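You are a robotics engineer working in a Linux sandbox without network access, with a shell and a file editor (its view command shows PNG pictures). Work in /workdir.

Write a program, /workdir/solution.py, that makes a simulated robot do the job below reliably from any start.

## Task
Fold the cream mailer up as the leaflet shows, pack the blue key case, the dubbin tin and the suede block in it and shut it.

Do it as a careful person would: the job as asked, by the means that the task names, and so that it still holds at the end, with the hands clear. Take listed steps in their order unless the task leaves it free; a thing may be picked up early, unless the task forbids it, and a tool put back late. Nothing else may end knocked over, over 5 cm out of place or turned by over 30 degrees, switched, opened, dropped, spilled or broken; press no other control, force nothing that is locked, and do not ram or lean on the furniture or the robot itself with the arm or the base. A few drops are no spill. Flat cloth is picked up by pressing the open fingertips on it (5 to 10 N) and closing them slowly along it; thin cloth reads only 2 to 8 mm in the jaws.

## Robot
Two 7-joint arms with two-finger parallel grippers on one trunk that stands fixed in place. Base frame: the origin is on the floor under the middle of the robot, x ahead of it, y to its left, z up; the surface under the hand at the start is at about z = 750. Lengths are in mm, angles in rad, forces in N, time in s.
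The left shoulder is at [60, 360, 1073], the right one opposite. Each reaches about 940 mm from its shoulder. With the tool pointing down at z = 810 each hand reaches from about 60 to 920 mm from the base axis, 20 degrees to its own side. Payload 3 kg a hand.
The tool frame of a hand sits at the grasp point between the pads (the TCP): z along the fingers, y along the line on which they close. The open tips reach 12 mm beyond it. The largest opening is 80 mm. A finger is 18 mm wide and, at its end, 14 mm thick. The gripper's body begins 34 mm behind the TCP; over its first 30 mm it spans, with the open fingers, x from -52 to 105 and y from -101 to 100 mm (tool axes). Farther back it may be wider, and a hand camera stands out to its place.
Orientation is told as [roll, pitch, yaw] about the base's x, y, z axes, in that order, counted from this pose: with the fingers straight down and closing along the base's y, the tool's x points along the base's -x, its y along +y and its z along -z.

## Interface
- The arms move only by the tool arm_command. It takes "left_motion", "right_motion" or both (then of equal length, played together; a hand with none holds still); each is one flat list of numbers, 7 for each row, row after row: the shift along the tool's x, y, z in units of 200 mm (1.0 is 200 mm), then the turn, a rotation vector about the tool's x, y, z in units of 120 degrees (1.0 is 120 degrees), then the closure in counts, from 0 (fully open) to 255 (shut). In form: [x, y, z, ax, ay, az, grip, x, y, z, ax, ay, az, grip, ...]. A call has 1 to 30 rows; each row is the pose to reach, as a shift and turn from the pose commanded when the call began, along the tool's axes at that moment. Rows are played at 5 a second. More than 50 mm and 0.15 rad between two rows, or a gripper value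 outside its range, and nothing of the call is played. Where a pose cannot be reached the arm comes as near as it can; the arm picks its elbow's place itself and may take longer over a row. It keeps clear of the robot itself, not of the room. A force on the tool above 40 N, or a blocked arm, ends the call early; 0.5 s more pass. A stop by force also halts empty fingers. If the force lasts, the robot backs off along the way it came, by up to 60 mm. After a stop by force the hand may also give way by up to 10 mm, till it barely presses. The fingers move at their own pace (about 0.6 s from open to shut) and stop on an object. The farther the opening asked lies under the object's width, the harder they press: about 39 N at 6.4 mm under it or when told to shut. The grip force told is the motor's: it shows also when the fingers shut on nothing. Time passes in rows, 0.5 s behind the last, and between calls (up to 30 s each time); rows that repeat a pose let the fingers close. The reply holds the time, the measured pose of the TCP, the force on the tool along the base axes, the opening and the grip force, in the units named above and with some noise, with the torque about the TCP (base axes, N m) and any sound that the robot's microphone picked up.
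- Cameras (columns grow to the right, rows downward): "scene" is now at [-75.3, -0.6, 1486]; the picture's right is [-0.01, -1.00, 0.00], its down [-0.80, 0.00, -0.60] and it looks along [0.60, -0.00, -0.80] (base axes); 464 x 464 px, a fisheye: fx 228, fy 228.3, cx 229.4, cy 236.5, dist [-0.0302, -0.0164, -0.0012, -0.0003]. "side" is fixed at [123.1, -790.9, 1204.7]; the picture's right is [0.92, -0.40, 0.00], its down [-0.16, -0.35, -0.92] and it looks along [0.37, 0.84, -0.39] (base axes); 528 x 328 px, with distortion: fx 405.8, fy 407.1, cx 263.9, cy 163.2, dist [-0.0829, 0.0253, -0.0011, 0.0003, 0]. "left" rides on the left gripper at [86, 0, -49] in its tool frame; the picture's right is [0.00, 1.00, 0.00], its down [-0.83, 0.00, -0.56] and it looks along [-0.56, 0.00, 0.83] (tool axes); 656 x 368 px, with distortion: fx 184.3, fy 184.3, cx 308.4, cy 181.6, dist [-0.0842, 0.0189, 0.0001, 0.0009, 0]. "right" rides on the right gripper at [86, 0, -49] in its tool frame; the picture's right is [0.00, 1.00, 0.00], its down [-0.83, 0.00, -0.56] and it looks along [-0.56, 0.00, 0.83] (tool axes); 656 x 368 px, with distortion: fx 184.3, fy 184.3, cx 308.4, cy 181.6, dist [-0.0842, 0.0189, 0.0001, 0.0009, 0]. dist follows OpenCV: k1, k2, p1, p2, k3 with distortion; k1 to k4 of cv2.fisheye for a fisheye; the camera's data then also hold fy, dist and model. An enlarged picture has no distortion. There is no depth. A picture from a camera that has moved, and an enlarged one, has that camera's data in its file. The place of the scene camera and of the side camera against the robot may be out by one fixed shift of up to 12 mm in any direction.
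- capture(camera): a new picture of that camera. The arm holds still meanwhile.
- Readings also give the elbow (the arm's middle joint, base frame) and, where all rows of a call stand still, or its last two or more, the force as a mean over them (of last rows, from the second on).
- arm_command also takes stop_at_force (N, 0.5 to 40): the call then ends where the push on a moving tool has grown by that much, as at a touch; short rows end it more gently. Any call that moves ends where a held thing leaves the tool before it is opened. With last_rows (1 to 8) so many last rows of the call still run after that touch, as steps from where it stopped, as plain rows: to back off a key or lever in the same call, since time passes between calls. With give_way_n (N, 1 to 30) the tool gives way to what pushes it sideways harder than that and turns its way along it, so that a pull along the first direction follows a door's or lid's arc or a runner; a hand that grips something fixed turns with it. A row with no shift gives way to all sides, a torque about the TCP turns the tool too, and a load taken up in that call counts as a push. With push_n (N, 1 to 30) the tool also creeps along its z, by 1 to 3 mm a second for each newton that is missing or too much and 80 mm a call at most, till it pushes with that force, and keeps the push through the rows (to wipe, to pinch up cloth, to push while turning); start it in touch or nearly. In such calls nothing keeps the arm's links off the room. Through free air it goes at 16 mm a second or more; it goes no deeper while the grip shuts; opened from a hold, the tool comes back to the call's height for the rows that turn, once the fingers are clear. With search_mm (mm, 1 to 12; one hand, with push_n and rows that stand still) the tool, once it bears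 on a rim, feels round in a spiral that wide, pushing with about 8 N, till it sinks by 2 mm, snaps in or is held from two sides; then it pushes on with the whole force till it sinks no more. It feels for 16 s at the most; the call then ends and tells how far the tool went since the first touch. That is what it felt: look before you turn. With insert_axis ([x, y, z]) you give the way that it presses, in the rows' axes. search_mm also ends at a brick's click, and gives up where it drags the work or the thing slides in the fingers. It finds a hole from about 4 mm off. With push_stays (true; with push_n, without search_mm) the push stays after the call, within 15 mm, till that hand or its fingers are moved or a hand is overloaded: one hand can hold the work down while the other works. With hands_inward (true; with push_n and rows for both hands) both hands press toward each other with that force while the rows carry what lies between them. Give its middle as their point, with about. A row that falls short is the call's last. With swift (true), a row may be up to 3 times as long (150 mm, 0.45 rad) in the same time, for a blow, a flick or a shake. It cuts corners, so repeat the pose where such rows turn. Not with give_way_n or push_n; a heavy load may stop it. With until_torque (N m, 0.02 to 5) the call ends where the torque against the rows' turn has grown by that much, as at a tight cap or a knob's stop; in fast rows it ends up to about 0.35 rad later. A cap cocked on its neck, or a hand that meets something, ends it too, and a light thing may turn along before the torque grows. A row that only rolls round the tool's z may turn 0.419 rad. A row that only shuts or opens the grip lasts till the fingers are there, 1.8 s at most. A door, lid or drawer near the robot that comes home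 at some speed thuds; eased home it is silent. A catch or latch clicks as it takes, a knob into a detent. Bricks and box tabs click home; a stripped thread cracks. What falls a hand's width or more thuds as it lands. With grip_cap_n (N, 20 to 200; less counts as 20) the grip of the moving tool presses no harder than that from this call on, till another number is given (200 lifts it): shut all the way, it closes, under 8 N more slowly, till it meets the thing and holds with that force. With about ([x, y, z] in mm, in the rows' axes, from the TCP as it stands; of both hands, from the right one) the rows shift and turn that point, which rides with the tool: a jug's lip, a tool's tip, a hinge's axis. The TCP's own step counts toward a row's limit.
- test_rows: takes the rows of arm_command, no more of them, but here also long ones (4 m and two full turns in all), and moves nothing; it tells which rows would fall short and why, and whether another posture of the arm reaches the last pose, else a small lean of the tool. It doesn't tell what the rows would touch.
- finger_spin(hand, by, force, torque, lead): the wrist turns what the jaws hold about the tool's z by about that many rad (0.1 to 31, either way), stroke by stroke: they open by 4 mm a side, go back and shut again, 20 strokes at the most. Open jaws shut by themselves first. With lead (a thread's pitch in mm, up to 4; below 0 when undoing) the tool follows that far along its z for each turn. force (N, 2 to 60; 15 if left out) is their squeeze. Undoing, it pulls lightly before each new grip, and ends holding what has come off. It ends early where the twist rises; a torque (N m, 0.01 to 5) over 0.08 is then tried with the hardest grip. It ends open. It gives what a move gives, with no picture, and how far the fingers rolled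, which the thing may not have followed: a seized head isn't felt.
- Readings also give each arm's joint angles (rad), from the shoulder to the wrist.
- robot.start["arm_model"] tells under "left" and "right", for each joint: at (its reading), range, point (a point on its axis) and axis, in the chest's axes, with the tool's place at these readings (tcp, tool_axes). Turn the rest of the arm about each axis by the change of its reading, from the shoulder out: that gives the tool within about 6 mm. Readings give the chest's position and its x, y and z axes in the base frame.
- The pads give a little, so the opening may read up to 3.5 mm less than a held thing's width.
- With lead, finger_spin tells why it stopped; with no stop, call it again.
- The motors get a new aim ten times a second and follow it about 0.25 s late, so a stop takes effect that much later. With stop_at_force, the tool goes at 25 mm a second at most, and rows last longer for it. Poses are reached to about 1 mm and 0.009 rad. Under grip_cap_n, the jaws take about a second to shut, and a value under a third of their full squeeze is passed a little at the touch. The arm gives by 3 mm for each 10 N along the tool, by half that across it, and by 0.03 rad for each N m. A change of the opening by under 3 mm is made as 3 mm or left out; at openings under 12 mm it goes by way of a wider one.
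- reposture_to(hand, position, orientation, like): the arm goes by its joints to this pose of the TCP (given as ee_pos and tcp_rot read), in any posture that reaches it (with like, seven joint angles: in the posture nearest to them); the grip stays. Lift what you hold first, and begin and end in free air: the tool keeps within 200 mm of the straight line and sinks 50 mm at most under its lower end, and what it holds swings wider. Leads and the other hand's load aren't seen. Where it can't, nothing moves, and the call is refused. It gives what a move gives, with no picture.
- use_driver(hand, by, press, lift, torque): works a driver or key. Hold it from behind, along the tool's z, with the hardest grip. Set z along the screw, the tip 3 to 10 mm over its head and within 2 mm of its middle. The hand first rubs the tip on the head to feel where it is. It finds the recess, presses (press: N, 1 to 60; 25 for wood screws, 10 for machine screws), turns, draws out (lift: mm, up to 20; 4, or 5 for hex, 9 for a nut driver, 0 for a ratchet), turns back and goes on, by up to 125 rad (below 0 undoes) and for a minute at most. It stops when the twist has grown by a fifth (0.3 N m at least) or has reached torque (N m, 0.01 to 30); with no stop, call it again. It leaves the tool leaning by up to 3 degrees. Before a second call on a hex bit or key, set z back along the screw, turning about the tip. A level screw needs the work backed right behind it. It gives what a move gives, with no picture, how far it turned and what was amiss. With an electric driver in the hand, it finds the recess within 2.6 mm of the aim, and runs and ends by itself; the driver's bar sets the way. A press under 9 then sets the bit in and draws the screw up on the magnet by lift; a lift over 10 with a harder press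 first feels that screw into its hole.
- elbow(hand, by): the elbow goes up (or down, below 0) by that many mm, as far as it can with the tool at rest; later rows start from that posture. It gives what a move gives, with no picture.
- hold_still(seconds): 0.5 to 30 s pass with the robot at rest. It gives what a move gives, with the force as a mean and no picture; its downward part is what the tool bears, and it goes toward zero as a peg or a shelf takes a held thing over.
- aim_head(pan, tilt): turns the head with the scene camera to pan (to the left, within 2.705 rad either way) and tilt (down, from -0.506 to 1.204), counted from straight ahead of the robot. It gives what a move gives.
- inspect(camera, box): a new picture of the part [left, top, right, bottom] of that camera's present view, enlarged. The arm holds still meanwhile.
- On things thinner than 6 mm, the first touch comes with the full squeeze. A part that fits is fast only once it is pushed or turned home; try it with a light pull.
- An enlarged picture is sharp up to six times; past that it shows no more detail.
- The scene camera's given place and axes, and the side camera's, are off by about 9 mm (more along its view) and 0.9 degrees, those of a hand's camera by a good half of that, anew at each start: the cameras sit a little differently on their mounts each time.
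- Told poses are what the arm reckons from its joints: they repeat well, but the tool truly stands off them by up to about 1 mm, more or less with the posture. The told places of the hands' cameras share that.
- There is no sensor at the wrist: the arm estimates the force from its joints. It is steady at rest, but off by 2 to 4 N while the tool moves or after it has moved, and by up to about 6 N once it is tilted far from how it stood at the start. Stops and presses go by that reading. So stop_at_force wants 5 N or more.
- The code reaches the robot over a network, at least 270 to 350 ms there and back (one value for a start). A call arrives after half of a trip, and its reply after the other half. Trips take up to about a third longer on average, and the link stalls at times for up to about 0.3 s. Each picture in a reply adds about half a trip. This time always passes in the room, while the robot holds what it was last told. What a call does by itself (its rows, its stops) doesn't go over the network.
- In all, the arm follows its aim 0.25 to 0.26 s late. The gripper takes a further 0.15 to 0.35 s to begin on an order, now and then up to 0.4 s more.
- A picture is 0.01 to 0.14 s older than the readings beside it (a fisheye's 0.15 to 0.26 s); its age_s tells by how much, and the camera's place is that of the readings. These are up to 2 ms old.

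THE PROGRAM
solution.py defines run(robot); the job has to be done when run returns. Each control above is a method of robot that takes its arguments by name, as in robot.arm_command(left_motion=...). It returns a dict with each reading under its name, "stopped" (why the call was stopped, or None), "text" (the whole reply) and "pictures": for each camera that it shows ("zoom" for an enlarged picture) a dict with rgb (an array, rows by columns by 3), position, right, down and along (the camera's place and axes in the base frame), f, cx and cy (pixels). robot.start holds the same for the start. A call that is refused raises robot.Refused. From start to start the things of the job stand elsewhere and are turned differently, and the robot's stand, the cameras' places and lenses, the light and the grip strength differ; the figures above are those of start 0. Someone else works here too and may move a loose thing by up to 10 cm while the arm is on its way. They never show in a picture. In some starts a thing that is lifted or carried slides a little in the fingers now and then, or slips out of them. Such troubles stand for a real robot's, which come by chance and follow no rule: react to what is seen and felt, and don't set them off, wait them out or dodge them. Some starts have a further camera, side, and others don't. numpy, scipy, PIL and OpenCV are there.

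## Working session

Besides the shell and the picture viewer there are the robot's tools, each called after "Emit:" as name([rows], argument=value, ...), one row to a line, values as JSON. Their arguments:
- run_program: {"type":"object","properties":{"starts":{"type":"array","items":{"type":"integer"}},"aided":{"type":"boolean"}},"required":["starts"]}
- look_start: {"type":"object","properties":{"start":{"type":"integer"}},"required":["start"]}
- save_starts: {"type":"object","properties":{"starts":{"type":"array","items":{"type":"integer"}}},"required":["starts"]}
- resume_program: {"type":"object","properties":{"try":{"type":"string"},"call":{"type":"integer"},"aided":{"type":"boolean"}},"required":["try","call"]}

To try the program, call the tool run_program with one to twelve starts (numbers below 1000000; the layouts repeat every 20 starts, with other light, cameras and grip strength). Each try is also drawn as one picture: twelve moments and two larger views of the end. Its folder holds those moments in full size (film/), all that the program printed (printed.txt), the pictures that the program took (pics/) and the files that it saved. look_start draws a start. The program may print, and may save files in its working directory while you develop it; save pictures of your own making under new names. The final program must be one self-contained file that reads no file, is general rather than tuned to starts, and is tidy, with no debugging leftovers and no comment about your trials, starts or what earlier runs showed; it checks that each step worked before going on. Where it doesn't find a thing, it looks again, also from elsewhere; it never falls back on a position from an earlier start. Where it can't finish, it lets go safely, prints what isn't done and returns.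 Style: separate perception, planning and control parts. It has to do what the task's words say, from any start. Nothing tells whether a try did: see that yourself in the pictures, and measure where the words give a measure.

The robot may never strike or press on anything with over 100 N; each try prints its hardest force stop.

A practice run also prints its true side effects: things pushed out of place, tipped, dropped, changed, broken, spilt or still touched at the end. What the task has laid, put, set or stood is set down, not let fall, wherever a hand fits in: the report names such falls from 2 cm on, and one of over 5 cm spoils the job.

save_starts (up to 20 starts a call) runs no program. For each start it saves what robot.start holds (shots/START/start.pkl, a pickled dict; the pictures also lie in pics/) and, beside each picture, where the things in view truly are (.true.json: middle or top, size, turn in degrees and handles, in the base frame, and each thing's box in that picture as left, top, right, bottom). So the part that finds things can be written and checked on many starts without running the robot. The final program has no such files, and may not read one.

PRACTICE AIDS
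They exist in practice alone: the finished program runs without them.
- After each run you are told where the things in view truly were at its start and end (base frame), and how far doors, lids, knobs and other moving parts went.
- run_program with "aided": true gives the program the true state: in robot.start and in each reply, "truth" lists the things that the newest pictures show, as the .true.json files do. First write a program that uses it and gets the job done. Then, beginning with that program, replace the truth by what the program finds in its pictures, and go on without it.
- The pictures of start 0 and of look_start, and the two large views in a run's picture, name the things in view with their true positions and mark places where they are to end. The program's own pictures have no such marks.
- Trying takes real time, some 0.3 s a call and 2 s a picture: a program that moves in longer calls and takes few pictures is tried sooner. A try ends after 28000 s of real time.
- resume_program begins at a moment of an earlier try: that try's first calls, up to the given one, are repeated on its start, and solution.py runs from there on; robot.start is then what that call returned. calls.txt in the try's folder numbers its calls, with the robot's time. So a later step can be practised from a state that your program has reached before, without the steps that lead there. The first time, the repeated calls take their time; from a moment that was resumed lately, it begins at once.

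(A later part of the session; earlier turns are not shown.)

Emit:
run_program(starts=[29,34,31,25,36,32,21,28,27,22], aided=true)

```text
start 29: the program ran to its end; ended at 336 s after 203 calls; force stops 10, the hardest at 40 N; side effects: none; picture: runs/049_start29/film.png
truly, at the start (base frame, mm): cream mailer middle [514.0, 136.0, 751.0], turned 147.0 degrees; blue key case middle [490.0, 380.0, 758.0], turned 68.0 degrees; cream mailer inside top [511.0, 133.0, 753.0], turned 147.0 degrees; dubbin tin middle [646.0, -102.0, 758.0], turned -90.0 degrees; suede block middle [573.0, -176.0, 758.0], turned -5.0 degrees; cream mailer right front ear middle [463.0, 271.0, 751.0], turned to -0.0 degrees (shut 90.0, open 0.0); cream mailer right wall top middle [381.0, 222.0, 751.0], turned to 0.0 degrees (shut 90.0, open 0.0); cream mailer right outer wall middle [409.0, 204.0, 751.0], turned to -0.0 degrees (shut 90.0, open 0.0); cream mailer right inner wall middle [353.0, 240.0, 751.0], turned to 0.0 degrees (shut 90.0, open 0.0); cream mailer front wall middle [561.0, 209.0, 751.0], turned to 0.0 degrees (shut 90.0, open 0.0); cream mailer left lid wing middle [508.0, -66.0, 751.0], turned to 0.0 degrees (shut 90.0, open 0.0); cream mailer right back ear middle [371.0, 127.0, 751.0], turned to 0.0 degrees (shut 90.0, open 0.0); cream mailer tuck flap middle [376.0, -77.0, 751.0], turned to -0.0 degrees (shut 90.0, open 0.0); cream mailer lid middle [420.0, -9.0, 751.0], turned to -0.0 degrees (shut 90.0, open 0.0); cream mailer left back ear middle [564.0, 2.0, 751.0], turned to 0.0 degrees (shut 90.0, open 0.0); cream mailer back wall middle [466.0, 63.0, 751.0], turned to -0.0 degrees (shut 90.0, open 0.0)
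truly, at the end (base frame, mm): cream mailer middle [473.0, 60.0, 752.0], turned 150.0 degrees; blue key case middle [489.0, 423.0, 758.0], turned 180.0 degrees; cream mailer inside top [471.0, 56.0, 753.0], turned 150.0 degrees; dubbin tin middle [678.0, -187.0, 758.0], turned -90.0 degrees; suede block middle [573.0, -176.0, 758.0], turned -5.0 degrees; cream mailer front wall middle [516.0, 135.0, 752.0], turned to 0.3 degrees (shut 90.0, open 0.0); cream mailer right front ear middle [416.0, 191.0, 752.0], turned to 1.3 degrees (shut 90.0, open 0.0); cream mailer right outer wall middle [366.0, 121.0, 752.0], turned to 0.2 degrees (shut 90.0, open 0.0); cream mailer left front ear middle [616.0, 77.0, 752.0], turned to 0.1 degrees (shut 90.0, open 0.0); cream mailer right wall top middle [336.0, 138.0, 752.0], turned to -0.1 degrees (shut 90.0, open 0.0); cream mailer right inner wall middle [307.0, 154.0, 752.0], turned to -0.1 degrees (shut 90.0, open 0.0); cream mailer back wall middle [430.0, -16.0, 752.0], turned to -0.0 degrees (shut 90.0, open 0.0); cream mailer left outer wall middle [581.0, -2.0, 752.0], turned to 0.1 degrees (shut 90.0, open 0.0); cream mailer right back ear middle [331.0, 42.0, 752.0], turned to 0.3 degrees (shut 90.0, open 0.0); cream mailer left wall top middle [610.0, -19.0, 752.0], turned to -0.1 degrees (shut 90.0, open 0.0); leaflet middle [813.0, 140.0, 895.0], turned -91.0 degrees
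truly, parts that move: cream mailer right front ear turns from 90 (shut) to 0 (open) degrees: -0 at the start, -0 to 1.4 on the way, 1.3 at the end; cream mailer right wall top turns from 90 (shut) to 0 (open) degrees: 0 at the start, -0.1 to 0 on the way, -0.1 at the end; cream mailer right outer wall turns from 90 (shut) to 0 (open) degrees: -0 at the start, -0 to 0.6 on the way, 0.2 at the end; cream mailer right inner wall turns from 90 (shut) to 0 (open) degrees: 0 at the start, -0.1 to 0 on the way, -0.1 at the end; cream mailer front wall turns from 90 (shut) to 0 (open) degrees: 0 at the start, 0 to 1 on the way, 0.3 at the end; cream mailer left lid wing turns from 90 (shut) to 0 (open) degrees: 0 at the start, 0 to 0 on the way, 0 at the end; cream mailer right back ear turns from 90 (shut) to 0 (open) degrees: 0 at the start, 0 to 0.3 on the way, 0.3 at the end; cream mailer tuck flap turns from 90 (shut) to 0 (open) degrees: -0 at the start, -0 to -0 on the way, 0 at the end
FAILED step 2 the front flap stays flat call 199

start 34: the program ran to its end; ended at 333 s after 194 calls; force stops 7, the hardest at 40 N; side effects: none; picture: runs/049_start34/film.png
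truly, at the start (base frame, mm): cream mailer middle [530.0, 0.0, 751.0], turned 67.0 degrees; blue key case middle [587.0, 334.0, 758.0], turned 70.0 degrees; cream mailer inside top [526.0, 1.0, 753.0], turned 67.0 degrees; dubbin tin middle [401.0, -285.0, 758.0], turned -69.0 degrees; suede block middle [619.0, -249.0, 758.0], turned 6.0 degrees; cream mailer left inner wall middle [454.0, -176.0, 751.0], turned to 0.0 degrees (shut 90.0, open 0.0); cream mailer left wall top middle [467.0, -145.0, 751.0], turned to 0.0 degrees (shut 90.0, open 0.0); cream mailer left front ear middle [563.0, -140.0, 751.0], turned to -0.0 degrees (shut 90.0, open 0.0); cream mailer left outer wall middle [480.0, -114.0, 751.0], turned to -0.0 degrees (shut 90.0, open 0.0); cream mailer left back ear middle [406.0, -72.0, 751.0], turned to 0.0 degrees (shut 90.0, open 0.0); cream mailer front wall middle [609.0, -35.0, 751.0], turned to 0.0 degrees (shut 90.0, open 0.0); cream mailer right back ear middle [497.0, 139.0, 751.0], turned to 0.0 degrees (shut 90.0, open 0.0); cream mailer right inner wall middle [606.0, 175.0, 751.0], turned to 0.0 degrees (shut 90.0, open 0.0); cream mailer right wall top middle [593.0, 144.0, 751.0], turned to 0.0 degrees (shut 90.0, open 0.0); cream mailer right lid wing middle [413.0, 164.0, 751.0], turned to 0.0 degrees (shut 90.0, open 0.0); cream mailer right outer wall middle [579.0, 113.0, 751.0], turned to -0.0 degrees (shut 90.0, open 0.0)
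truly, at the end (base frame, mm): cream mailer middle [440.0, 52.0, 752.0], turned 62.0 degrees; blue key case middle [587.0, 334.0, 758.0], turned 70.0 degrees; cream mailer inside top [437.0, 54.0, 753.0], turned 62.0 degrees; dubbin tin middle [401.0, -285.0, 758.0], turned -69.0 degrees; suede block middle [636.0, -286.0, 758.0], turned 1.0 degrees; cream mailer front wall middle [517.0, 12.0, 752.0], turned to 0.5 degrees (shut 90.0, open 0.0); cream mailer right front ear middle [570.0, 114.0, 752.0], turned to 0.4 degrees (shut 90.0, open 0.0); cream mailer left front ear middle [462.0, -89.0, 752.0], turned to 0.0 degrees (shut 90.0, open 0.0); cream mailer right outer wall middle [498.0, 162.0, 752.0], turned to 0.3 degrees (shut 90.0, open 0.0); cream mailer left outer wall middle [382.0, -57.0, 752.0], turned to 0.4 degrees (shut 90.0, open 0.0); cream mailer right wall top middle [514.0, 192.0, 752.0], turned to -0.1 degrees (shut 90.0, open 0.0); cream mailer back wall middle [363.0, 94.0, 752.0], turned to 0.0 degrees (shut 90.0, open 0.0); cream mailer left wall top middle [366.0, -87.0, 752.0], turned to -0.0 degrees (shut 90.0, open 0.0); cream mailer right inner wall middle [530.0, 221.0, 752.0], turned to -0.1 degrees (shut 90.0, open 0.0); cream mailer right back ear middle [419.0, 194.0, 752.0], turned to 0.4 degrees (shut 90.0, open 0.0); cream mailer left back ear middle [310.0, -9.0, 752.0], turned to 0.4 degrees (shut 90.0, open 0.0)
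truly, parts that move: cream mailer left inner wall turns from 90 (shut) to 0 (open) degrees: 0 at the start, -0.1 to 0 on the way, -0.1 at the end; cream mailer left wall top turns from 90 (shut) to 0 (open) degrees: 0 at the start, -0.1 to 0 on the way, -0 at the end; cream mailer left front ear turns from 90 (shut) to 0 (open) degrees: -0 at the start, -0 to -0 on the way, 0 at the end; cream mailer left outer wall turns from 90 (shut) to 0 (open) degrees: -0 at the start, -0 to 0.9 on the way, 0.4 at the end; cream mailer left back ear turns from 90 (shut) to 0 (open) degrees: 0 at the start, 0 to 0.4 on the way, 0.4 at the end; cream mailer front wall turns from 90 (shut) to 0 (open) degrees: 0 at the start, 0 to 0.5 on the way, 0.5 at the end; cream mailer right back ear turns from 90 (shut) to 0 (open) degrees: 0 at the start, 0 to 0.4 on the way, 0.4 at the end; cream mailer right inner wall turns from 90 (shut) to 0 (open) degrees: 0 at the start, -0.1 to 0 on the way, -0.1 at the end
FAILED step 2 the front flap stays flat call 190

start 31: the program ran to its end; ended at 337 s after 210 calls; force stops 9, the hardest at 40 N; side effects: none; picture: runs/049_start31/film.png
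truly, at the start (base frame, mm): cream mailer middle [625.0, -182.0, 751.0], turned -5.0 degrees; blue key case middle [537.0, 274.0, 758.0], turned -47.0 degrees; cream mailer inside top [625.0, -178.0, 753.0], turned -5.0 degrees; dubbin tin middle [462.0, -381.0, 758.0], turned 15.0 degrees; suede block middle [774.0, -329.0, 758.0], turned 27.0 degrees; cream mailer lid middle [640.0, -10.0, 751.0], turned to -0.0 degrees (shut 90.0, open 0.0); cream mailer tuck flap middle [647.0, 71.0, 751.0], turned to -0.0 degrees (shut 90.0, open 0.0); cream mailer left lid wing middle [535.0, -1.0, 751.0], turned to 0.0 degrees (shut 90.0, open 0.0); cream mailer back wall middle [632.0, -95.0, 751.0], turned to -0.0 degrees (shut 90.0, open 0.0); cream mailer right lid wing middle [744.0, -19.0, 751.0], turned to 0.0 degrees (shut 90.0, open 0.0); cream mailer left back ear middle [518.0, -87.0, 751.0], turned to 0.0 degrees (shut 90.0, open 0.0); leaflet middle [910.0, 26.0, 895.0], turned -86.0 degrees; cream mailer right back ear middle [747.0, -107.0, 751.0], turned to 0.0 degrees (shut 90.0, open 0.0); cream mailer left front ear middle [503.0, -258.0, 751.0], turned to -0.0 degrees (shut 90.0, open 0.0); cream mailer left outer wall middle [501.0, -172.0, 751.0], turned to -0.0 degrees (shut 90.0, open 0.0); cream mailer left wall top middle [468.0, -169.0, 751.0], turned to 0.0 degrees (shut 90.0, open 0.0)
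truly, at the end (base frame, mm): cream mailer middle [641.0, -90.0, 752.0], turned -11.0 degrees; blue key case middle [538.0, 296.0, 758.0], turned 0.0 degrees; cream mailer inside top [641.0, -86.0, 753.0], turned -11.0 degrees; dubbin tin middle [462.0, -381.0, 758.0], turned 15.0 degrees; suede block middle [788.0, -345.0, 758.0], turned -90.0 degrees; cream mailer front wall middle [624.0, -175.0, 752.0], turned to 0.4 degrees (shut 90.0, open 0.0); cream mailer right front ear middle [737.0, -196.0, 752.0], turned to 0.6 degrees (shut 90.0, open 0.0); cream mailer left front ear middle [511.0, -152.0, 752.0], turned to 1.2 degrees (shut 90.0, open 0.0); cream mailer right outer wall middle [762.0, -114.0, 752.0], turned to 0.3 degrees (shut 90.0, open 0.0); cream mailer right wall top middle [795.0, -120.0, 752.0], turned to 0.1 degrees (shut 90.0, open 0.0); cream mailer left outer wall middle [519.0, -67.0, 752.0], turned to 0.1 degrees (shut 90.0, open 0.0); cream mailer back wall middle [657.0, -5.0, 752.0], turned to -0.0 degrees (shut 90.0, open 0.0); cream mailer right inner wall middle [828.0, -126.0, 752.0], turned to 0.1 degrees (shut 90.0, open 0.0); cream mailer right back ear middle [770.0, -28.0, 752.0], turned to 0.4 degrees (shut 90.0, open 0.0); cream mailer left wall top middle [486.0, -60.0, 752.0], turned to -0.1 degrees (shut 90.0, open 0.0); cream mailer left back ear middle [544.0, 16.0, 752.0], turned to 0.3 degrees (shut 90.0, open 0.0)
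truly, parts that move: cream mailer lid turns from 90 (shut) to 0 (open) degrees: -0 at the start, -0 to -0 on the way, -0 at the end; cream mailer tuck flap turns from 90 (shut) to 0 (open) degrees: -0 at the start, -0 to -0 on the way, -0 at the end; cream mailer left lid wing turns from 90 (shut) to 0 (open) degrees: 0 at the start, 0 to 0 on the way, 0 at the end; cream mailer back wall turns from 90 (shut) to 0 (open) degrees: -0 at the start, -0 to -0 on the way, -0 at the end; cream mailer right lid wing turns from 90 (shut) to 0 (open) degrees: 0 at the start, 0 to 0 on the way, 0 at the end; cream mailer left back ear turns from 90 (shut) to 0 (open) degrees: 0 at the start, 0 to 0.3 on the way, 0.3 at the end; cream mailer right back ear turns from 90 (shut) to 0 (open) degrees: 0 at the start, 0 to 0.4 on the way, 0.4 at the end; cream mailer left front ear turns from 90 (shut) to 0 (open) degrees: -0 at the start, -0 to 1.3 on the way, 1.2 at the end
FAILED step 2 the front flap stays flat call 206

start 25: the program ran to its end; ended at 322 s after 203 calls; force stops 10, the hardest at 40 N; side effects: none; picture: runs/049_start25/film.png
truly, at the start (base frame, mm): cream mailer middle [406.0, -7.0, 751.0], turned -66.0 degrees; blue key case middle [642.0, 331.0, 758.0], turned 67.0 degrees; cream mailer inside top [409.0, -5.0, 753.0], turned -66.0 degrees; dubbin tin middle [427.0, -273.0, 758.0], turned -67.0 degrees; suede block middle [632.0, -260.0, 758.0], turned 167.0 degrees; cream mailer left lid wing middle [521.0, 159.0, 751.0], turned to 0.0 degrees (shut 90.0, open 0.0); cream mailer left back ear middle [437.0, 133.0, 751.0], turned to 0.0 degrees (shut 90.0, open 0.0); leaflet middle [778.0, 173.0, 895.0], turned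 -90.0 degrees; cream mailer lid middle [563.0, 63.0, 751.0], turned to -0.0 degrees (shut 90.0, open 0.0); cream mailer tuck flap middle [638.0, 96.0, 751.0], turned to -0.0 degrees (shut 90.0, open 0.0); cream mailer right inner wall middle [483.0, -182.0, 751.0], turned to 0.0 degrees (shut 90.0, open 0.0); cream mailer left wall top middle [341.0, 137.0, 751.0], turned to 0.0 degrees (shut 90.0, open 0.0); cream mailer back wall middle [485.0, 28.0, 751.0], turned to -0.0 degrees (shut 90.0, open 0.0); cream mailer left inner wall middle [328.0, 168.0, 751.0], turned to 0.0 degrees (shut 90.0, open 0.0); cream mailer left outer wall middle [355.0, 106.0, 751.0], turned to -0.0 degrees (shut 90.0, open 0.0); cream mailer right wall top middle [470.0, -151.0, 751.0], turned to 0.0 degrees (shut 90.0, open 0.0)
truly, at the end (base frame, mm): cream mailer middle [472.0, 23.0, 752.0], turned -71.0 degrees; blue key case middle [587.0, 327.0, 758.0], turned 90.0 degrees; cream mailer inside top [476.0, 25.0, 753.0], turned -71.0 degrees; dubbin tin middle [427.0, -273.0, 758.0], turned -67.0 degrees; suede block middle [637.0, -279.0, 758.0], turned -180.0 degrees; cream mailer front wall middle [390.0, -5.0, 752.0], turned to 0.8 degrees (shut 90.0, open 0.0); cream mailer left front ear middle [354.0, 104.0, 752.0], turned to 1.4 degrees (shut 90.0, open 0.0); cream mailer left outer wall middle [432.0, 141.0, 752.0], turned to 0.6 degrees (shut 90.0, open 0.0); cream mailer right front ear middle [428.0, -113.0, 752.0], turned to 0.6 degrees (shut 90.0, open 0.0); cream mailer left wall top middle [421.0, 173.0, 752.0], turned to -0.3 degrees (shut 90.0, open 0.0); cream mailer back wall middle [554.0, 52.0, 752.0], turned to -0.0 degrees (shut 90.0, open 0.0); cream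 mailer left inner wall middle [410.0, 204.0, 752.0], turned to -0.3 degrees (shut 90.0, open 0.0); cream mailer right outer wall middle [512.0, -94.0, 752.0], turned to 0.5 degrees (shut 90.0, open 0.0); cream mailer left back ear middle [516.0, 160.0, 752.0], turned to 0.4 degrees (shut 90.0, open 0.0); cream mailer right wall top middle [523.0, -126.0, 752.0], turned to -0.2 degrees (shut 90.0, open 0.0); cream mailer right back ear middle [590.0, -58.0, 752.0], turned to 0.3 degrees (shut 90.0, open 0.0)
truly, parts that move: cream mailer left lid wing turns from 90 (shut) to 0 (open) degrees: 0 at the start, 0 to 0.2 on the way, 0.2 at the end; cream mailer left back ear turns from 90 (shut) to 0 (open) degrees: 0 at the start, 0 to 0.4 on the way, 0.4 at the end; cream mailer lid turns from 90 (shut) to 0 (open) degrees: -0 at the start, -0 to -0 on the way, -0 at the end; cream mailer tuck flap turns from 90 (shut) to 0 (open) degrees: -0 at the start, -0 to -0 on the way, -0 at the end; cream mailer right inner wall turns from 90 (shut) to 0 (open) degrees: 0 at the start, -0.1 to 0 on the way, -0.1 at the end; cream mailer left wall top turns from 90 (shut) to 0 (open) degrees: 0 at the start, -0.3 to 0 on the way, -0.3 at the end; cream mailer back wall turns from 90 (shut) to 0 (open) degrees: -0 at the start, -0.1 to -0 on the way, -0 at the end; cream mailer left inner wall turns from 90 (shut) to 0 (open) degrees: 0 at the start, -0.3 to 0 on the way, -0.3 at the end
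FAILED step 2 the front flap stays flat call 199

start 36: the program ran to its end; ended at 551 s after 324 calls; force stops 8, the hardest at 40 N; side effects: none; picture: runs/049_start36/film.png
truly, at the start (base frame, mm): cream mailer middle [417.0, 24.0, 751.0], turned -65.0 degrees; blue key case middle [768.0, 326.0, 758.0], turned -165.0 degrees; cream mailer inside top [421.0, 26.0, 753.0], turned -65.0 degrees; dubbin tin middle [486.0, -256.0, 758.0], turned -19.0 degrees; suede block middle [556.0, -249.0, 758.0], turned 77.0 degrees; cream mailer left lid wing middle [529.0, 193.0, 751.0], turned to 0.0 degrees (shut 90.0, open 0.0); cream mailer tuck flap middle [647.0, 133.0, 751.0], turned to -0.0 degrees (shut 90.0, open 0.0); cream mailer lid middle [573.0, 98.0, 751.0], turned to -0.0 degrees (shut 90.0, open 0.0); cream mailer left back ear middle [445.0, 165.0, 751.0], turned to 0.0 degrees (shut 90.0, open 0.0); leaflet middle [784.0, -25.0, 895.0], turned -94.0 degrees; cream mailer back wall middle [496.0, 62.0, 751.0], turned to -0.0 degrees (shut 90.0, open 0.0); cream mailer right inner wall middle [499.0, -149.0, 751.0], turned to 0.0 degrees (shut 90.0, open 0.0); cream mailer right lid wing middle [618.0, 4.0, 751.0], turned to 0.0 degrees (shut 90.0, open 0.0); cream mailer left wall top middle [350.0, 167.0, 751.0], turned to 0.0 degrees (shut 90.0, open 0.0); cream mailer left outer wall middle [364.0, 136.0, 751.0], turned to -0.0 degrees (shut 90.0, open 0.0); cream mailer left inner wall middle [335.0, 197.0, 751.0], turned to 0.0 degrees (shut 90.0, open 0.0)
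truly, at the end (base frame, mm): cream mailer middle [350.0, 2.0, 752.0], turned -91.0 degrees; blue key case middle [768.0, 326.0, 758.0], turned -165.0 degrees; cream mailer inside top [354.0, 2.0, 753.0], turned -91.0 degrees; dubbin tin middle [461.0, -282.0, 758.0], turned 0.0 degrees; suede block middle [563.0, -273.0, 758.0], turned 0.0 degrees; cream mailer left inner wall middle [352.0, 193.0, 752.0], turned to 0.1 degrees (shut 90.0, open 0.0); cream mailer left wall top middle [352.0, 159.0, 752.0], turned to -0.1 degrees (shut 90.0, open 0.0); cream mailer left front ear middle [288.0, 117.0, 780.0], turned to -6.5 degrees (shut 90.0, open 0.0); cream mailer left outer wall middle [351.0, 126.0, 752.0], turned to -0.0 degrees (shut 90.0, open 0.0); cream mailer left back ear middle [434.0, 116.0, 764.0], turned to 0.1 degrees (shut 90.0, open 0.0); cream mailer left lid wing middle [513.0, 104.0, 801.0], turned to 0.1 degrees (shut 90.0, open 0.0); cream mailer front wall middle [290.0, 2.0, 782.0], turned to 82.4 degrees (shut 90.0, open 0.0); cream mailer back wall middle [434.0, 1.0, 765.0], turned to 25.4 degrees (shut 90.0, open 0.0); cream mailer lid middle [512.0, 0.0, 800.0], turned to -0.4 degrees (shut 90.0, open 0.0); cream mailer tuck flap middle [578.0, -1.0, 844.0], turned to 26.3 degrees (shut 90.0, open 0.0); cream mailer right front ear middle [286.0, -113.0, 780.0], turned to -6.5 degrees (shut 90.0, open 0.0)
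truly, parts that move: cream mailer left lid wing turns from 90 (shut) to 0 (open) degrees: 0 at the start, 0 to 0.2 on the way, 0.1 at the end; cream mailer tuck flap turns from 90 (shut) to 0 (open) degrees: -0 at the start, -0 to 42.6 on the way, 26.3 at the end; cream mailer lid turns from 90 (shut) to 0 (open) degrees: -0 at the start, -0.5 to 12.3 on the way, -0.4 at the end; cream mailer left back ear turns from 90 (shut) to 0 (open) degrees: 0 at the start, 0 to 0.2 on the way, 0.1 at the end; cream mailer back wall turns from 90 (shut) to 0 (open) degrees: -0 at the start, -0 to 71.7 on the way, 25.4 at the end; cream mailer right inner wall turns from 90 (shut) to 0 (open) degrees: 0 at the start, -0.1 to 0 on the way, -0.1 at the end; cream mailer right lid wing turns from 90 (shut) to 0 (open) degrees: 0 at the start, 0 to 0.2 on the way, 0.2 at the end; cream mailer left wall top turns from 90 (shut) to 0 (open) degrees: 0 at the start, -0.2 to 0 on the way, -0.1 at the end
FAILED step 3 the back wall does not stand call 320

start 32: the program ran to its end; ended at 430 s after 265 calls; force stops 8, the hardest at 40 N; side effects: none; picture: runs/049_start32/film.png
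truly, at the start (base frame, mm): cream mailer middle [439.0, 43.0, 751.0], turned -88.0 degrees; blue key case middle [549.0, 298.0, 758.0], turned -177.0 degrees; cream mailer inside top [443.0, 43.0, 753.0], turned -88.0 degrees; dubbin tin middle [489.0, -299.0, 758.0], turned 176.0 degrees; suede block middle [364.0, -391.0, 758.0], turned 9.0 degrees; leaflet middle [761.0, -182.0, 895.0], turned -103.0 degrees; cream mailer right inner wall middle [447.0, -148.0, 751.0], turned to 0.0 degrees (shut 90.0, open 0.0); cream mailer right wall top middle [445.0, -114.0, 751.0], turned to 0.0 degrees (shut 90.0, open 0.0); cream mailer right back ear middle [529.0, -68.0, 751.0], turned to 0.0 degrees (shut 90.0, open 0.0); cream mailer right outer wall middle [444.0, -81.0, 751.0], turned to -0.0 degrees (shut 90.0, open 0.0); cream mailer left lid wing middle [608.0, 155.0, 751.0], turned to 0.0 degrees (shut 90.0, open 0.0); cream mailer right lid wing middle [616.0, -54.0, 751.0], turned to 0.0 degrees (shut 90.0, open 0.0); cream mailer left back ear middle [520.0, 161.0, 751.0], turned to 0.0 degrees (shut 90.0, open 0.0); cream mailer lid middle [611.0, 50.0, 751.0], turned to -0.0 degrees (shut 90.0, open 0.0); cream mailer tuck flap middle [693.0, 53.0, 751.0], turned to -0.0 degrees (shut 90.0, open 0.0); cream mailer right front ear middle [358.0, -75.0, 751.0], turned to -0.0 degrees (shut 90.0, open 0.0)
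truly, at the end (base frame, mm): cream mailer middle [422.0, 2.0, 752.0], turned -88.0 degrees; blue key case middle [549.0, 302.0, 758.0], turned 179.0 degrees; cream mailer inside top [426.0, 2.0, 753.0], turned -88.0 degrees; dubbin tin middle [489.0, -299.0, 758.0], turned 176.0 degrees; suede block middle [407.0, -390.0, 758.0], turned 1.0 degrees; cream mailer front wall middle [346.0, -1.0, 774.0], turned to 48.8 degrees (shut 90.0, open 0.0); cream mailer right front ear middle [351.0, -116.0, 774.0], turned to 0.4 degrees (shut 90.0, open 0.0); cream mailer left front ear middle [341.0, 114.0, 773.0], turned to -1.3 degrees (shut 90.0, open 0.0); cream mailer right outer wall middle [427.0, -122.0, 752.0], turned to 0.2 degrees (shut 90.0, open 0.0); cream mailer right wall top middle [428.0, -156.0, 752.0], turned to 0.1 degrees (shut 90.0, open 0.0); cream mailer back wall middle [509.0, 5.0, 751.0], turned to 0.0 degrees (shut 90.0, open 0.0); cream mailer right inner wall middle [429.0, -189.0, 752.0], turned to 0.2 degrees (shut 90.0, open 0.0); cream mailer left outer wall middle [417.0, 126.0, 752.0], turned to 0.1 degrees (shut 90.0, open 0.0); cream mailer right back ear middle [512.0, -110.0, 752.0], turned to 0.9 degrees (shut 90.0, open 0.0); cream mailer left wall top middle [416.0, 160.0, 752.0], turned to 0.6 degrees (shut 90.0, open 0.0); cream mailer left back ear middle [503.0, 120.0, 752.0], turned to 0.3 degrees (shut 90.0, open 0.0)
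truly, parts that move: cream mailer right inner wall turns from 90 (shut) to 0 (open) degrees: 0 at the start, 0 to 0.4 on the way, 0.2 at the end; cream mailer right wall top turns from 90 (shut) to 0 (open) degrees: 0 at the start, -0.1 to 0.4 on the way, 0.1 at the end; cream mailer right back ear turns from 90 (shut) to 0 (open) degrees: 0 at the start, 0 to 1.4 on the way, 0.9 at the end; cream mailer right outer wall turns from 90 (shut) to 0 (open) degrees: -0 at the start, -0 to 1.4 on the way, 0.2 at the end; cream mailer left lid wing turns from 90 (shut) to 0 (open) degrees: 0 at the start, 0 to 0.1 on the way, 0.1 at the end; cream mailer right lid wing turns from 90 (shut) to 0 (open) degrees: 0 at the start, 0 to 1.3 on the way, 1.2 at the end; cream mailer left back ear turns from 90 (shut) to 0 (open) degrees: 0 at the start, 0 to 0.3 on the way, 0.3 at the end; cream mailer lid turns from 90 (shut) to 0 (open) degrees: -0 at the start, -0 to -0 on the way, -0 at the end
FAILED step 2 the blank did not slide into place call 261

start 21: the program ran to its end; ended at 294 s after 189 calls; force stops 10, the hardest at 45 N; side effects: none; picture: runs/049_start21/film.png
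truly, at the start (base frame, mm): cream mailer middle [434.0, -136.0, 751.0], turned -63.0 degrees; blue key case middle [533.0, 226.0, 758.0], turned -9.0 degrees; cream mailer inside top [438.0, -134.0, 753.0], turned -63.0 degrees; dubbin tin middle [626.0, -308.0, 758.0], turned 59.0 degrees; suede block middle [712.0, -278.0, 758.0], turned 34.0 degrees; leaflet middle [848.0, 40.0, 895.0], turned -96.0 degrees; cream mailer right front ear middle [411.0, -277.0, 751.0], turned to -0.0 degrees (shut 90.0, open 0.0); cream mailer right inner wall middle [522.0, -306.0, 751.0], turned to 0.0 degrees (shut 90.0, open 0.0); cream mailer right wall top middle [506.0, -276.0, 751.0], turned to 0.0 degrees (shut 90.0, open 0.0); cream mailer right outer wall middle [491.0, -246.0, 751.0], turned to -0.0 degrees (shut 90.0, open 0.0); cream mailer left lid wing middle [541.0, 36.0, 751.0], turned to 0.0 degrees (shut 90.0, open 0.0); cream mailer tuck flap middle [661.0, -20.0, 751.0], turned to -0.0 degrees (shut 90.0, open 0.0); cream mailer front wall middle [357.0, -176.0, 751.0], turned to 0.0 degrees (shut 90.0, open 0.0); cream mailer lid middle [588.0, -57.0, 751.0], turned to -0.0 degrees (shut 90.0, open 0.0); cream mailer left back ear middle [458.0, 5.0, 751.0], turned to 0.0 degrees (shut 90.0, open 0.0); cream mailer right back ear middle [563.0, -199.0, 751.0], turned to 0.0 degrees (shut 90.0, open 0.0)
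truly, at the end (base frame, mm): cream mailer middle [507.0, -104.0, 752.0], turned -67.0 degrees; blue key case middle [564.0, 292.0, 758.0], turned 0.0 degrees; cream mailer inside top [510.0, -102.0, 753.0], turned -67.0 degrees; dubbin tin middle [639.0, -315.0, 758.0], turned 47.0 degrees; suede block middle [712.0, -278.0, 758.0], turned 34.0 degrees; cream mailer front wall middle [427.0, -138.0, 752.0], turned to 0.3 degrees (shut 90.0, open 0.0); cream mailer left front ear middle [383.0, -31.0, 752.0], turned to 0.3 degrees (shut 90.0, open 0.0); cream mailer left outer wall middle [459.0, 10.0, 752.0], turned to 0.7 degrees (shut 90.0, open 0.0); cream mailer right front ear middle [472.0, -243.0, 752.0], turned to 0.8 degrees (shut 90.0, open 0.0); cream mailer left wall top middle [446.0, 42.0, 752.0], turned to -0.3 degrees (shut 90.0, open 0.0); cream mailer left inner wall middle [433.0, 72.0, 752.0], turned to -0.3 degrees (shut 90.0, open 0.0); cream mailer back wall middle [587.0, -70.0, 752.0], turned to -0.0 degrees (shut 90.0, open 0.0); cream mailer right outer wall middle [555.0, -218.0, 752.0], turned to 0.1 degrees (shut 90.0, open 0.0); cream mailer left back ear middle [541.0, 35.0, 752.0], turned to 0.5 degrees (shut 90.0, open 0.0); cream mailer right wall top middle [568.0, -249.0, 752.0], turned to -0.0 degrees (shut 90.0, open 0.0); cream mailer right back ear middle [630.0, -177.0, 752.0], turned to 0.2 degrees (shut 90.0, open 0.0)
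truly, parts that move: cream mailer right front ear turns from 90 (shut) to 0 (open) degrees: -0 at the start, -0 to 0.8 on the way, 0.8 at the end; cream mailer right inner wall turns from 90 (shut) to 0 (open) degrees: 0 at the start, -0.1 to 0 on the way, -0 at the end; cream mailer right wall top turns from 90 (shut) to 0 (open) degrees: 0 at the start, -0.1 to 0 on the way, -0 at the end; cream mailer right outer wall turns from 90 (shut) to 0 (open) degrees: -0 at the start, -0 to 0.3 on the way, 0.1 at the end; cream mailer left lid wing turns from 90 (shut) to 0 (open) degrees: 0 at the start, 0 to 0 on the way, 0 at the end; cream mailer tuck flap turns from 90 (shut) to 0 (open) degrees: -0 at the start, -0 to -0 on the way, -0 at the end; cream mailer front wall turns from 90 (shut) to 0 (open) degrees: 0 at the start, 0 to 0.8 on the way, 0.3 at the end; cream mailer lid turns from 90 (shut) to 0 (open) degrees: -0 at the start, -0 to -0 on the way, -0 at the end
FAILED step 2 the front flap stays flat call 185

start 28: the program ran to its end; ended at 308 s after 192 calls; force stops 11, the hardest at 49 N; side effects: none; picture: runs/049_start28/film.png
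truly, at the start (base frame, mm): cream mailer middle [489.0, 45.0, 751.0], turned -97.0 degrees; blue key case middle [472.0, 361.0, 758.0], turned 169.0 degrees; cream mailer inside top [493.0, 45.0, 753.0], turned -97.0 degrees; dubbin tin middle [385.0, -218.0, 758.0], turned -51.0 degrees; suede block middle [678.0, -237.0, 758.0], turned -14.0 degrees; cream mailer right inner wall middle [467.0, -145.0, 751.0], turned to 0.0 degrees (shut 90.0, open 0.0); cream mailer right back ear middle [561.0, -79.0, 751.0], turned to 0.0 degrees (shut 90.0, open 0.0); cream mailer right wall top middle [471.0, -112.0, 751.0], turned to 0.0 degrees (shut 90.0, open 0.0); cream mailer left inner wall middle [511.0, 235.0, 751.0], turned to 0.0 degrees (shut 90.0, open 0.0); cream mailer right lid wing middle [649.0, -79.0, 751.0], turned to 0.0 degrees (shut 90.0, open 0.0); cream mailer left wall top middle [507.0, 202.0, 751.0], turned to 0.0 degrees (shut 90.0, open 0.0); cream mailer left outer wall middle [503.0, 168.0, 751.0], turned to -0.0 degrees (shut 90.0, open 0.0); cream mailer right outer wall middle [475.0, -78.0, 751.0], turned to -0.0 degrees (shut 90.0, open 0.0); cream mailer left front ear middle [417.0, 169.0, 751.0], turned to -0.0 degrees (shut 90.0, open 0.0); cream mailer left back ear middle [587.0, 149.0, 751.0], turned to 0.0 degrees (shut 90.0, open 0.0); cream mailer left lid wing middle [673.0, 129.0, 751.0], turned to 0.0 degrees (shut 90.0, open 0.0)
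truly, at the end (base frame, mm): cream mailer middle [533.0, 27.0, 751.0], turned -91.0 degrees; blue key case middle [472.0, 361.0, 758.0], turned 169.0 degrees; cream mailer inside top [537.0, 27.0, 753.0], turned -91.0 degrees; dubbin tin middle [386.0, -250.0, 758.0], turned -60.0 degrees; suede block middle [678.0, -237.0, 758.0], turned -14.0 degrees; cream mailer front wall middle [446.0, 29.0, 752.0], turned to 0.3 degrees (shut 90.0, open 0.0); cream mailer right front ear middle [445.0, -86.0, 752.0], turned to 1.1 degrees (shut 90.0, open 0.0); cream mailer right outer wall middle [530.0, -97.0, 752.0], turned to 0.3 degrees (shut 90.0, open 0.0); cream mailer right wall top middle [530.0, -131.0, 752.0], turned to -0.2 degrees (shut 90.0, open 0.0); cream mailer back wall middle [620.0, 25.0, 752.0], turned to 0.0 degrees (shut 90.0, open 0.0); cream mailer left front ear middle [450.0, 143.0, 752.0], turned to 0.5 degrees (shut 90.0, open 0.0); cream mailer right back ear middle [616.0, -90.0, 752.0], turned to 0.2 degrees (shut 90.0, open 0.0); cream mailer right inner wall middle [529.0, -164.0, 752.0], turned to -0.2 degrees (shut 90.0, open 0.0); cream mailer left outer wall middle [536.0, 151.0, 752.0], turned to 0.2 degrees (shut 90.0, open 0.0); cream mailer left wall top middle [536.0, 185.0, 752.0], turned to -0.1 degrees (shut 90.0, open 0.0); cream mailer left back ear middle [621.0, 140.0, 752.0], turned to 0.3 degrees (shut 90.0, open 0.0)
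truly, parts that move: cream mailer right inner wall turns from 90 (shut) to 0 (open) degrees: 0 at the start, -0.3 to 0 on the way, -0.2 at the end; cream mailer right back ear turns from 90 (shut) to 0 (open) degrees: 0 at the start, 0 to 0.2 on the way, 0.2 at the end; cream mailer right wall top turns from 90 (shut) to 0 (open) degrees: 0 at the start, -0.3 to 0 on the way, -0.2 at the end; cream mailer left inner wall turns from 90 (shut) to 0 (open) degrees: 0 at the start, -0.1 to 0 on the way, -0.1 at the end; cream mailer right lid wing turns from 90 (shut) to 0 (open) degrees: 0 at the start, 0 to 0 on the way, 0 at the end; cream mailer left wall top turns from 90 (shut) to 0 (open) degrees: 0 at the start, -0.1 to 0 on the way, -0.1 at the end; cream mailer left outer wall turns from 90 (shut) to 0 (open) degrees: -0 at the start, -0 to 0.6 on the way, 0.2 at the end; cream mailer right outer wall turns from 90 (shut) to 0 (open) degrees: -0 at the start, -0 to 0.6 on the way, 0.3 at the end
FAILED step 2 the front flap stays flat call 188

start 27: the program ran to its end; ended at 313 s after 201 calls; force stops 10, the hardest at 41 N; side effects: none; picture: runs/049_start27/film.png
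truly, at the start (base frame, mm): cream mailer middle [464.0, -6.0, 751.0], turned -105.0 degrees; blue key case middle [643.0, 181.0, 758.0], turned 70.0 degrees; cream mailer inside top [468.0, -7.0, 753.0], turned -105.0 degrees; dubbin tin middle [640.0, -297.0, 758.0], turned -144.0 degrees; suede block middle [524.0, -262.0, 758.0], turned -22.0 degrees; cream mailer right inner wall middle [415.0, -191.0, 751.0], turned to 0.0 degrees (shut 90.0, open 0.0); cream mailer right wall top middle [424.0, -159.0, 751.0], turned to 0.0 degrees (shut 90.0, open 0.0); cream mailer right back ear middle [517.0, -140.0, 751.0], turned to 0.0 degrees (shut 90.0, open 0.0); cream mailer right outer wall middle [432.0, -126.0, 751.0], turned to -0.0 degrees (shut 90.0, open 0.0); cream mailer right lid wing middle [605.0, -152.0, 751.0], turned to 0.0 degrees (shut 90.0, open 0.0); cream mailer right front ear middle [352.0, -95.0, 751.0], turned to -0.0 degrees (shut 90.0, open 0.0); cream mailer left back ear middle [577.0, 82.0, 751.0], turned to 0.0 degrees (shut 90.0, open 0.0); cream mailer left lid wing middle [659.0, 50.0, 751.0], turned to 0.0 degrees (shut 90.0, open 0.0); leaflet middle [874.0, 4.0, 895.0], turned -90.0 degrees; cream mailer left inner wall middle [514.0, 178.0, 751.0], turned to 0.0 degrees (shut 90.0, open 0.0); cream mailer left wall top middle [505.0, 146.0, 751.0], turned to 0.0 degrees (shut 90.0, open 0.0)
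truly, at the end (base frame, mm): cream mailer middle [530.0, -23.0, 752.0], turned -109.0 degrees; blue key case middle [645.0, 275.0, 758.0], turned -180.0 degrees; cream mailer inside top [534.0, -24.0, 753.0], turned -109.0 degrees; dubbin tin middle [640.0, -297.0, 758.0], turned -144.0 degrees; suede block middle [524.0, -279.0, 758.0], turned 0.0 degrees; cream mailer front wall middle [449.0, 6.0, 753.0], turned to 2.9 degrees (shut 90.0, open 0.0); cream mailer left front ear middle [488.0, 114.0, 754.0], turned to 1.3 degrees (shut 90.0, open 0.0); cream mailer left outer wall middle [571.0, 94.0, 752.0], turned to 0.3 degrees (shut 90.0, open 0.0); cream mailer left wall top middle [583.0, 126.0, 752.0], turned to -0.2 degrees (shut 90.0, open 0.0); cream mailer back wall middle [613.0, -51.0, 752.0], turned to -0.0 degrees (shut 90.0, open 0.0); cream mailer right front ear middle [412.0, -103.0, 753.0], turned to 0.4 degrees (shut 90.0, open 0.0); cream mailer left back ear middle [649.0, 57.0, 752.0], turned to 0.5 degrees (shut 90.0, open 0.0); cream mailer left inner wall middle [594.0, 158.0, 752.0], turned to -0.2 degrees (shut 90.0, open 0.0); cream mailer right outer wall middle [489.0, -140.0, 752.0], turned to 0.1 degrees (shut 90.0, open 0.0); cream mailer right wall top middle [478.0, -172.0, 752.0], turned to -0.1 degrees (shut 90.0, open 0.0); cream mailer right back ear middle [573.0, -159.0, 752.0], turned to 0.3 degrees (shut 90.0, open 0.0)
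truly, parts that move: cream mailer right inner wall turns from 90 (shut) to 0 (open) degrees: 0 at the start, -0.1 to 0 on the way, -0.1 at the end; cream mailer right wall top turns from 90 (shut) to 0 (open) degrees: 0 at the start, -0.2 to 0 on the way, -0.1 at the end; cream mailer right back ear turns from 90 (shut) to 0 (open) degrees: 0 at the start, 0 to 0.3 on the way, 0.3 at the end; cream mailer right outer wall turns from 90 (shut) to 0 (open) degrees: -0 at the start, -0 to 0.3 on the way, 0.1 at the end; cream mailer right lid wing turns from 90 (shut) to 0 (open) degrees: 0 at the start, 0 to 0.1 on the way, 0.1 at the end; cream mailer right front ear turns from 90 (shut) to 0 (open) degrees: -0 at the start, -0 to 0.4 on the way, 0.4 at the end; cream mailer left back ear turns from 90 (shut) to 0 (open) degrees: 0 at the start, 0 to 0.5 on the way, 0.5 at the end; cream mailer left lid wing turns from 90 (shut) to 0 (open) degrees: 0 at the start, 0 to 0 on the way, 0 at the end
FAILED step 2 the front flap stays flat call 197

start 22: the program ran to its end; ended at 332 s after 196 calls; force stops 9, the hardest at 40 N; side effects: none; picture: runs/049_start22/film.png
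truly, at the start (base frame, mm): cream mailer middle [419.0, 71.0, 751.0], turned -57.0 degrees; blue key case middle [455.0, 370.0, 758.0], turned -143.0 degrees; cream mailer inside top [423.0, 74.0, 753.0], turned -57.0 degrees; dubbin tin middle [631.0, -185.0, 758.0], turned -42.0 degrees; suede block middle [429.0, -212.0, 758.0], turned -159.0 degrees; cream mailer right inner wall middle [524.0, -88.0, 751.0], turned to 0.0 degrees (shut 90.0, open 0.0); cream mailer left lid wing middle [506.0, 254.0, 751.0], turned to 0.0 degrees (shut 90.0, open 0.0); cream mailer right wall top middle [506.0, -60.0, 751.0], turned to 0.0 degrees (shut 90.0, open 0.0); cream mailer left back ear middle [428.0, 215.0, 751.0], turned to 0.0 degrees (shut 90.0, open 0.0); cream mailer lid middle [563.0, 166.0, 751.0], turned to -0.0 degrees (shut 90.0, open 0.0); cream mailer right outer wall middle [487.0, -32.0, 751.0], turned to -0.0 degrees (shut 90.0, open 0.0); cream mailer right front ear middle [411.0, -72.0, 751.0], turned to -0.0 degrees (shut 90.0, open 0.0); cream mailer back wall middle [492.0, 119.0, 751.0], turned to -0.0 degrees (shut 90.0, open 0.0); cream mailer tuck flap middle [631.0, 211.0, 751.0], turned to -0.0 degrees (shut 90.0, open 0.0); cream mailer left outer wall middle [351.0, 175.0, 751.0], turned to -0.0 degrees (shut 90.0, open 0.0); cream mailer right back ear middle [554.0, 23.0, 751.0], turned to 0.0 degrees (shut 90.0, open 0.0)
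truly, at the end (base frame, mm): cream mailer middle [486.0, 123.0, 752.0], turned -59.0 degrees; blue key case middle [455.0, 370.0, 758.0], turned -143.0 degrees; cream mailer inside top [490.0, 125.0, 753.0], turned -59.0 degrees; dubbin tin middle [627.0, -276.0, 758.0], turned -30.0 degrees; suede block middle [425.0, -276.0, 758.0], turned 180.0 degrees; cream mailer front wall middle [412.0, 78.0, 752.0], turned to 0.9 degrees (shut 90.0, open 0.0); cream mailer left front ear middle [353.0, 177.0, 752.0], turned to 0.9 degrees (shut 90.0, open 0.0); cream mailer left outer wall middle [422.0, 229.0, 752.0], turned to 0.2 degrees (shut 90.0, open 0.0); cream mailer right front ear middle [472.0, -20.0, 752.0], turned to 0.7 degrees (shut 90.0, open 0.0); cream mailer left wall top middle [404.0, 258.0, 752.0], turned to -0.2 degrees (shut 90.0, open 0.0); cream mailer back wall middle [561.0, 168.0, 752.0], turned to 0.0 degrees (shut 90.0, open 0.0); cream mailer left inner wall middle [387.0, 286.0, 752.0], turned to -0.1 degrees (shut 90.0, open 0.0); cream mailer right outer wall middle [550.0, 17.0, 752.0], turned to 0.1 degrees (shut 90.0, open 0.0); cream mailer left back ear middle [500.0, 266.0, 752.0], turned to 0.3 degrees (shut 90.0, open 0.0); cream mailer right wall top middle [568.0, -12.0, 752.0], turned to -0.1 degrees (shut 90.0, open 0.0); cream mailer right back ear middle [619.0, 69.0, 752.0], turned to 0.2 degrees (shut 90.0, open 0.0)
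truly, parts that move: cream mailer right inner wall turns from 90 (shut) to 0 (open) degrees: 0 at the start, 0 to 0 on the way, -0 at the end; cream mailer left lid wing turns from 90 (shut) to 0 (open) degrees: 0 at the start, 0 to 0 on the way, 0 at the end; cream mailer right wall top turns from 90 (shut) to 0 (open) degrees: 0 at the start, -0.1 to 0 on the way, -0.1 at the end; cream mailer left back ear turns from 90 (shut) to 0 (open) degrees: 0 at the start, 0 to 0.3 on the way, 0.3 at the end; cream mailer lid turns from 90 (shut) to 0 (open) degrees: -0 at the start, -0 to 0.2 on the way, 0 at the end; cream mailer right outer wall turns from 90 (shut) to 0 (open) degrees: -0 at the start, -0 to 0.3 on the way, 0.1 at the end; cream mailer right front ear turns from 90 (shut) to 0 (open) degrees: -0 at the start, -0 to 0.8 on the way, 0.7 at the end; cream mailer back wall turns from 90 (shut) to 0 (open) degrees: -0 at the start, -0.1 to -0 on the way, 0 at the end
FAILED step 2 the front flap stays flat call 192
```

```bash
cd /workdir; ls; ls src src_bak3 dev runs | head -150; wc src/*.py
```

```text
build.py
dev
mk.sh
pics
runs
sheet.py
shots
solution.py
src
src_bak1
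src_bak2
src_bak3
start0
dev:
aid.py
calls.py
e1.py
e2.py
e3.py
e4.py
e5.py
e6.py
e7.py
e8.py
e9.py
geo.py
ik.py
kin.py
lib.py
mock.py
ops.py
ops2.py
ops3.py
ops4.py
reach.py
rect.py
t_survey.py
top.py
x_pry.py

runs:
002_start0
003_start0
004_start0
005_start17
006_start17
007_start17
008_start17
009_start17
010_start17
011_start8
012_start8
013_start4
014_start4
015_start4
016_start4
017_start4
018_start4
019_start4
020_start17
021_start17
022_start17
023_start17
024_start17
025_start17
026_start17
027_start17
028_start17
029_start17
030_start17
031_start17
032_start17
033_start17
034_start17
035_start17
036_start17
037_start17
038_start17
039_start17
040_start17
041_start17
042_start17
043_start17
044_start0
044_start1
044_start14
044_start17
045_start20
045_start22
045_start23
045_start24
045_start26
045_start29
045_start30
045_start31
045_start34
045_start37
045_start38
045_start39
046_start24
046_start31
046_start34
046_start38
046_start39
047_start31
047_start34
047_start39
048_start21
048_start24
048_start25
048_start27
048_start28
048_start29
048_start31
048_start32
048_start33
048_start34
048_start35
048_start36
049_start21
049_start22
049_start25
049_start27
049_start28
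049_start29
049_start31
049_start32
049_start34
049_start36

src:
a_geometry.py
b_perception.py
c_planning.py
d_control.py

src_bak3:
a_geometry.py
b_perception.py
c_planning.py
d_control.py
  332  1674 13304 src/a_geometry.py
  167   989  8555 src/b_perception.py
  609  4063 28195 src/c_planning.py
  729  2784 31824 src/d_control.py
 1837  9510 81878 total
```

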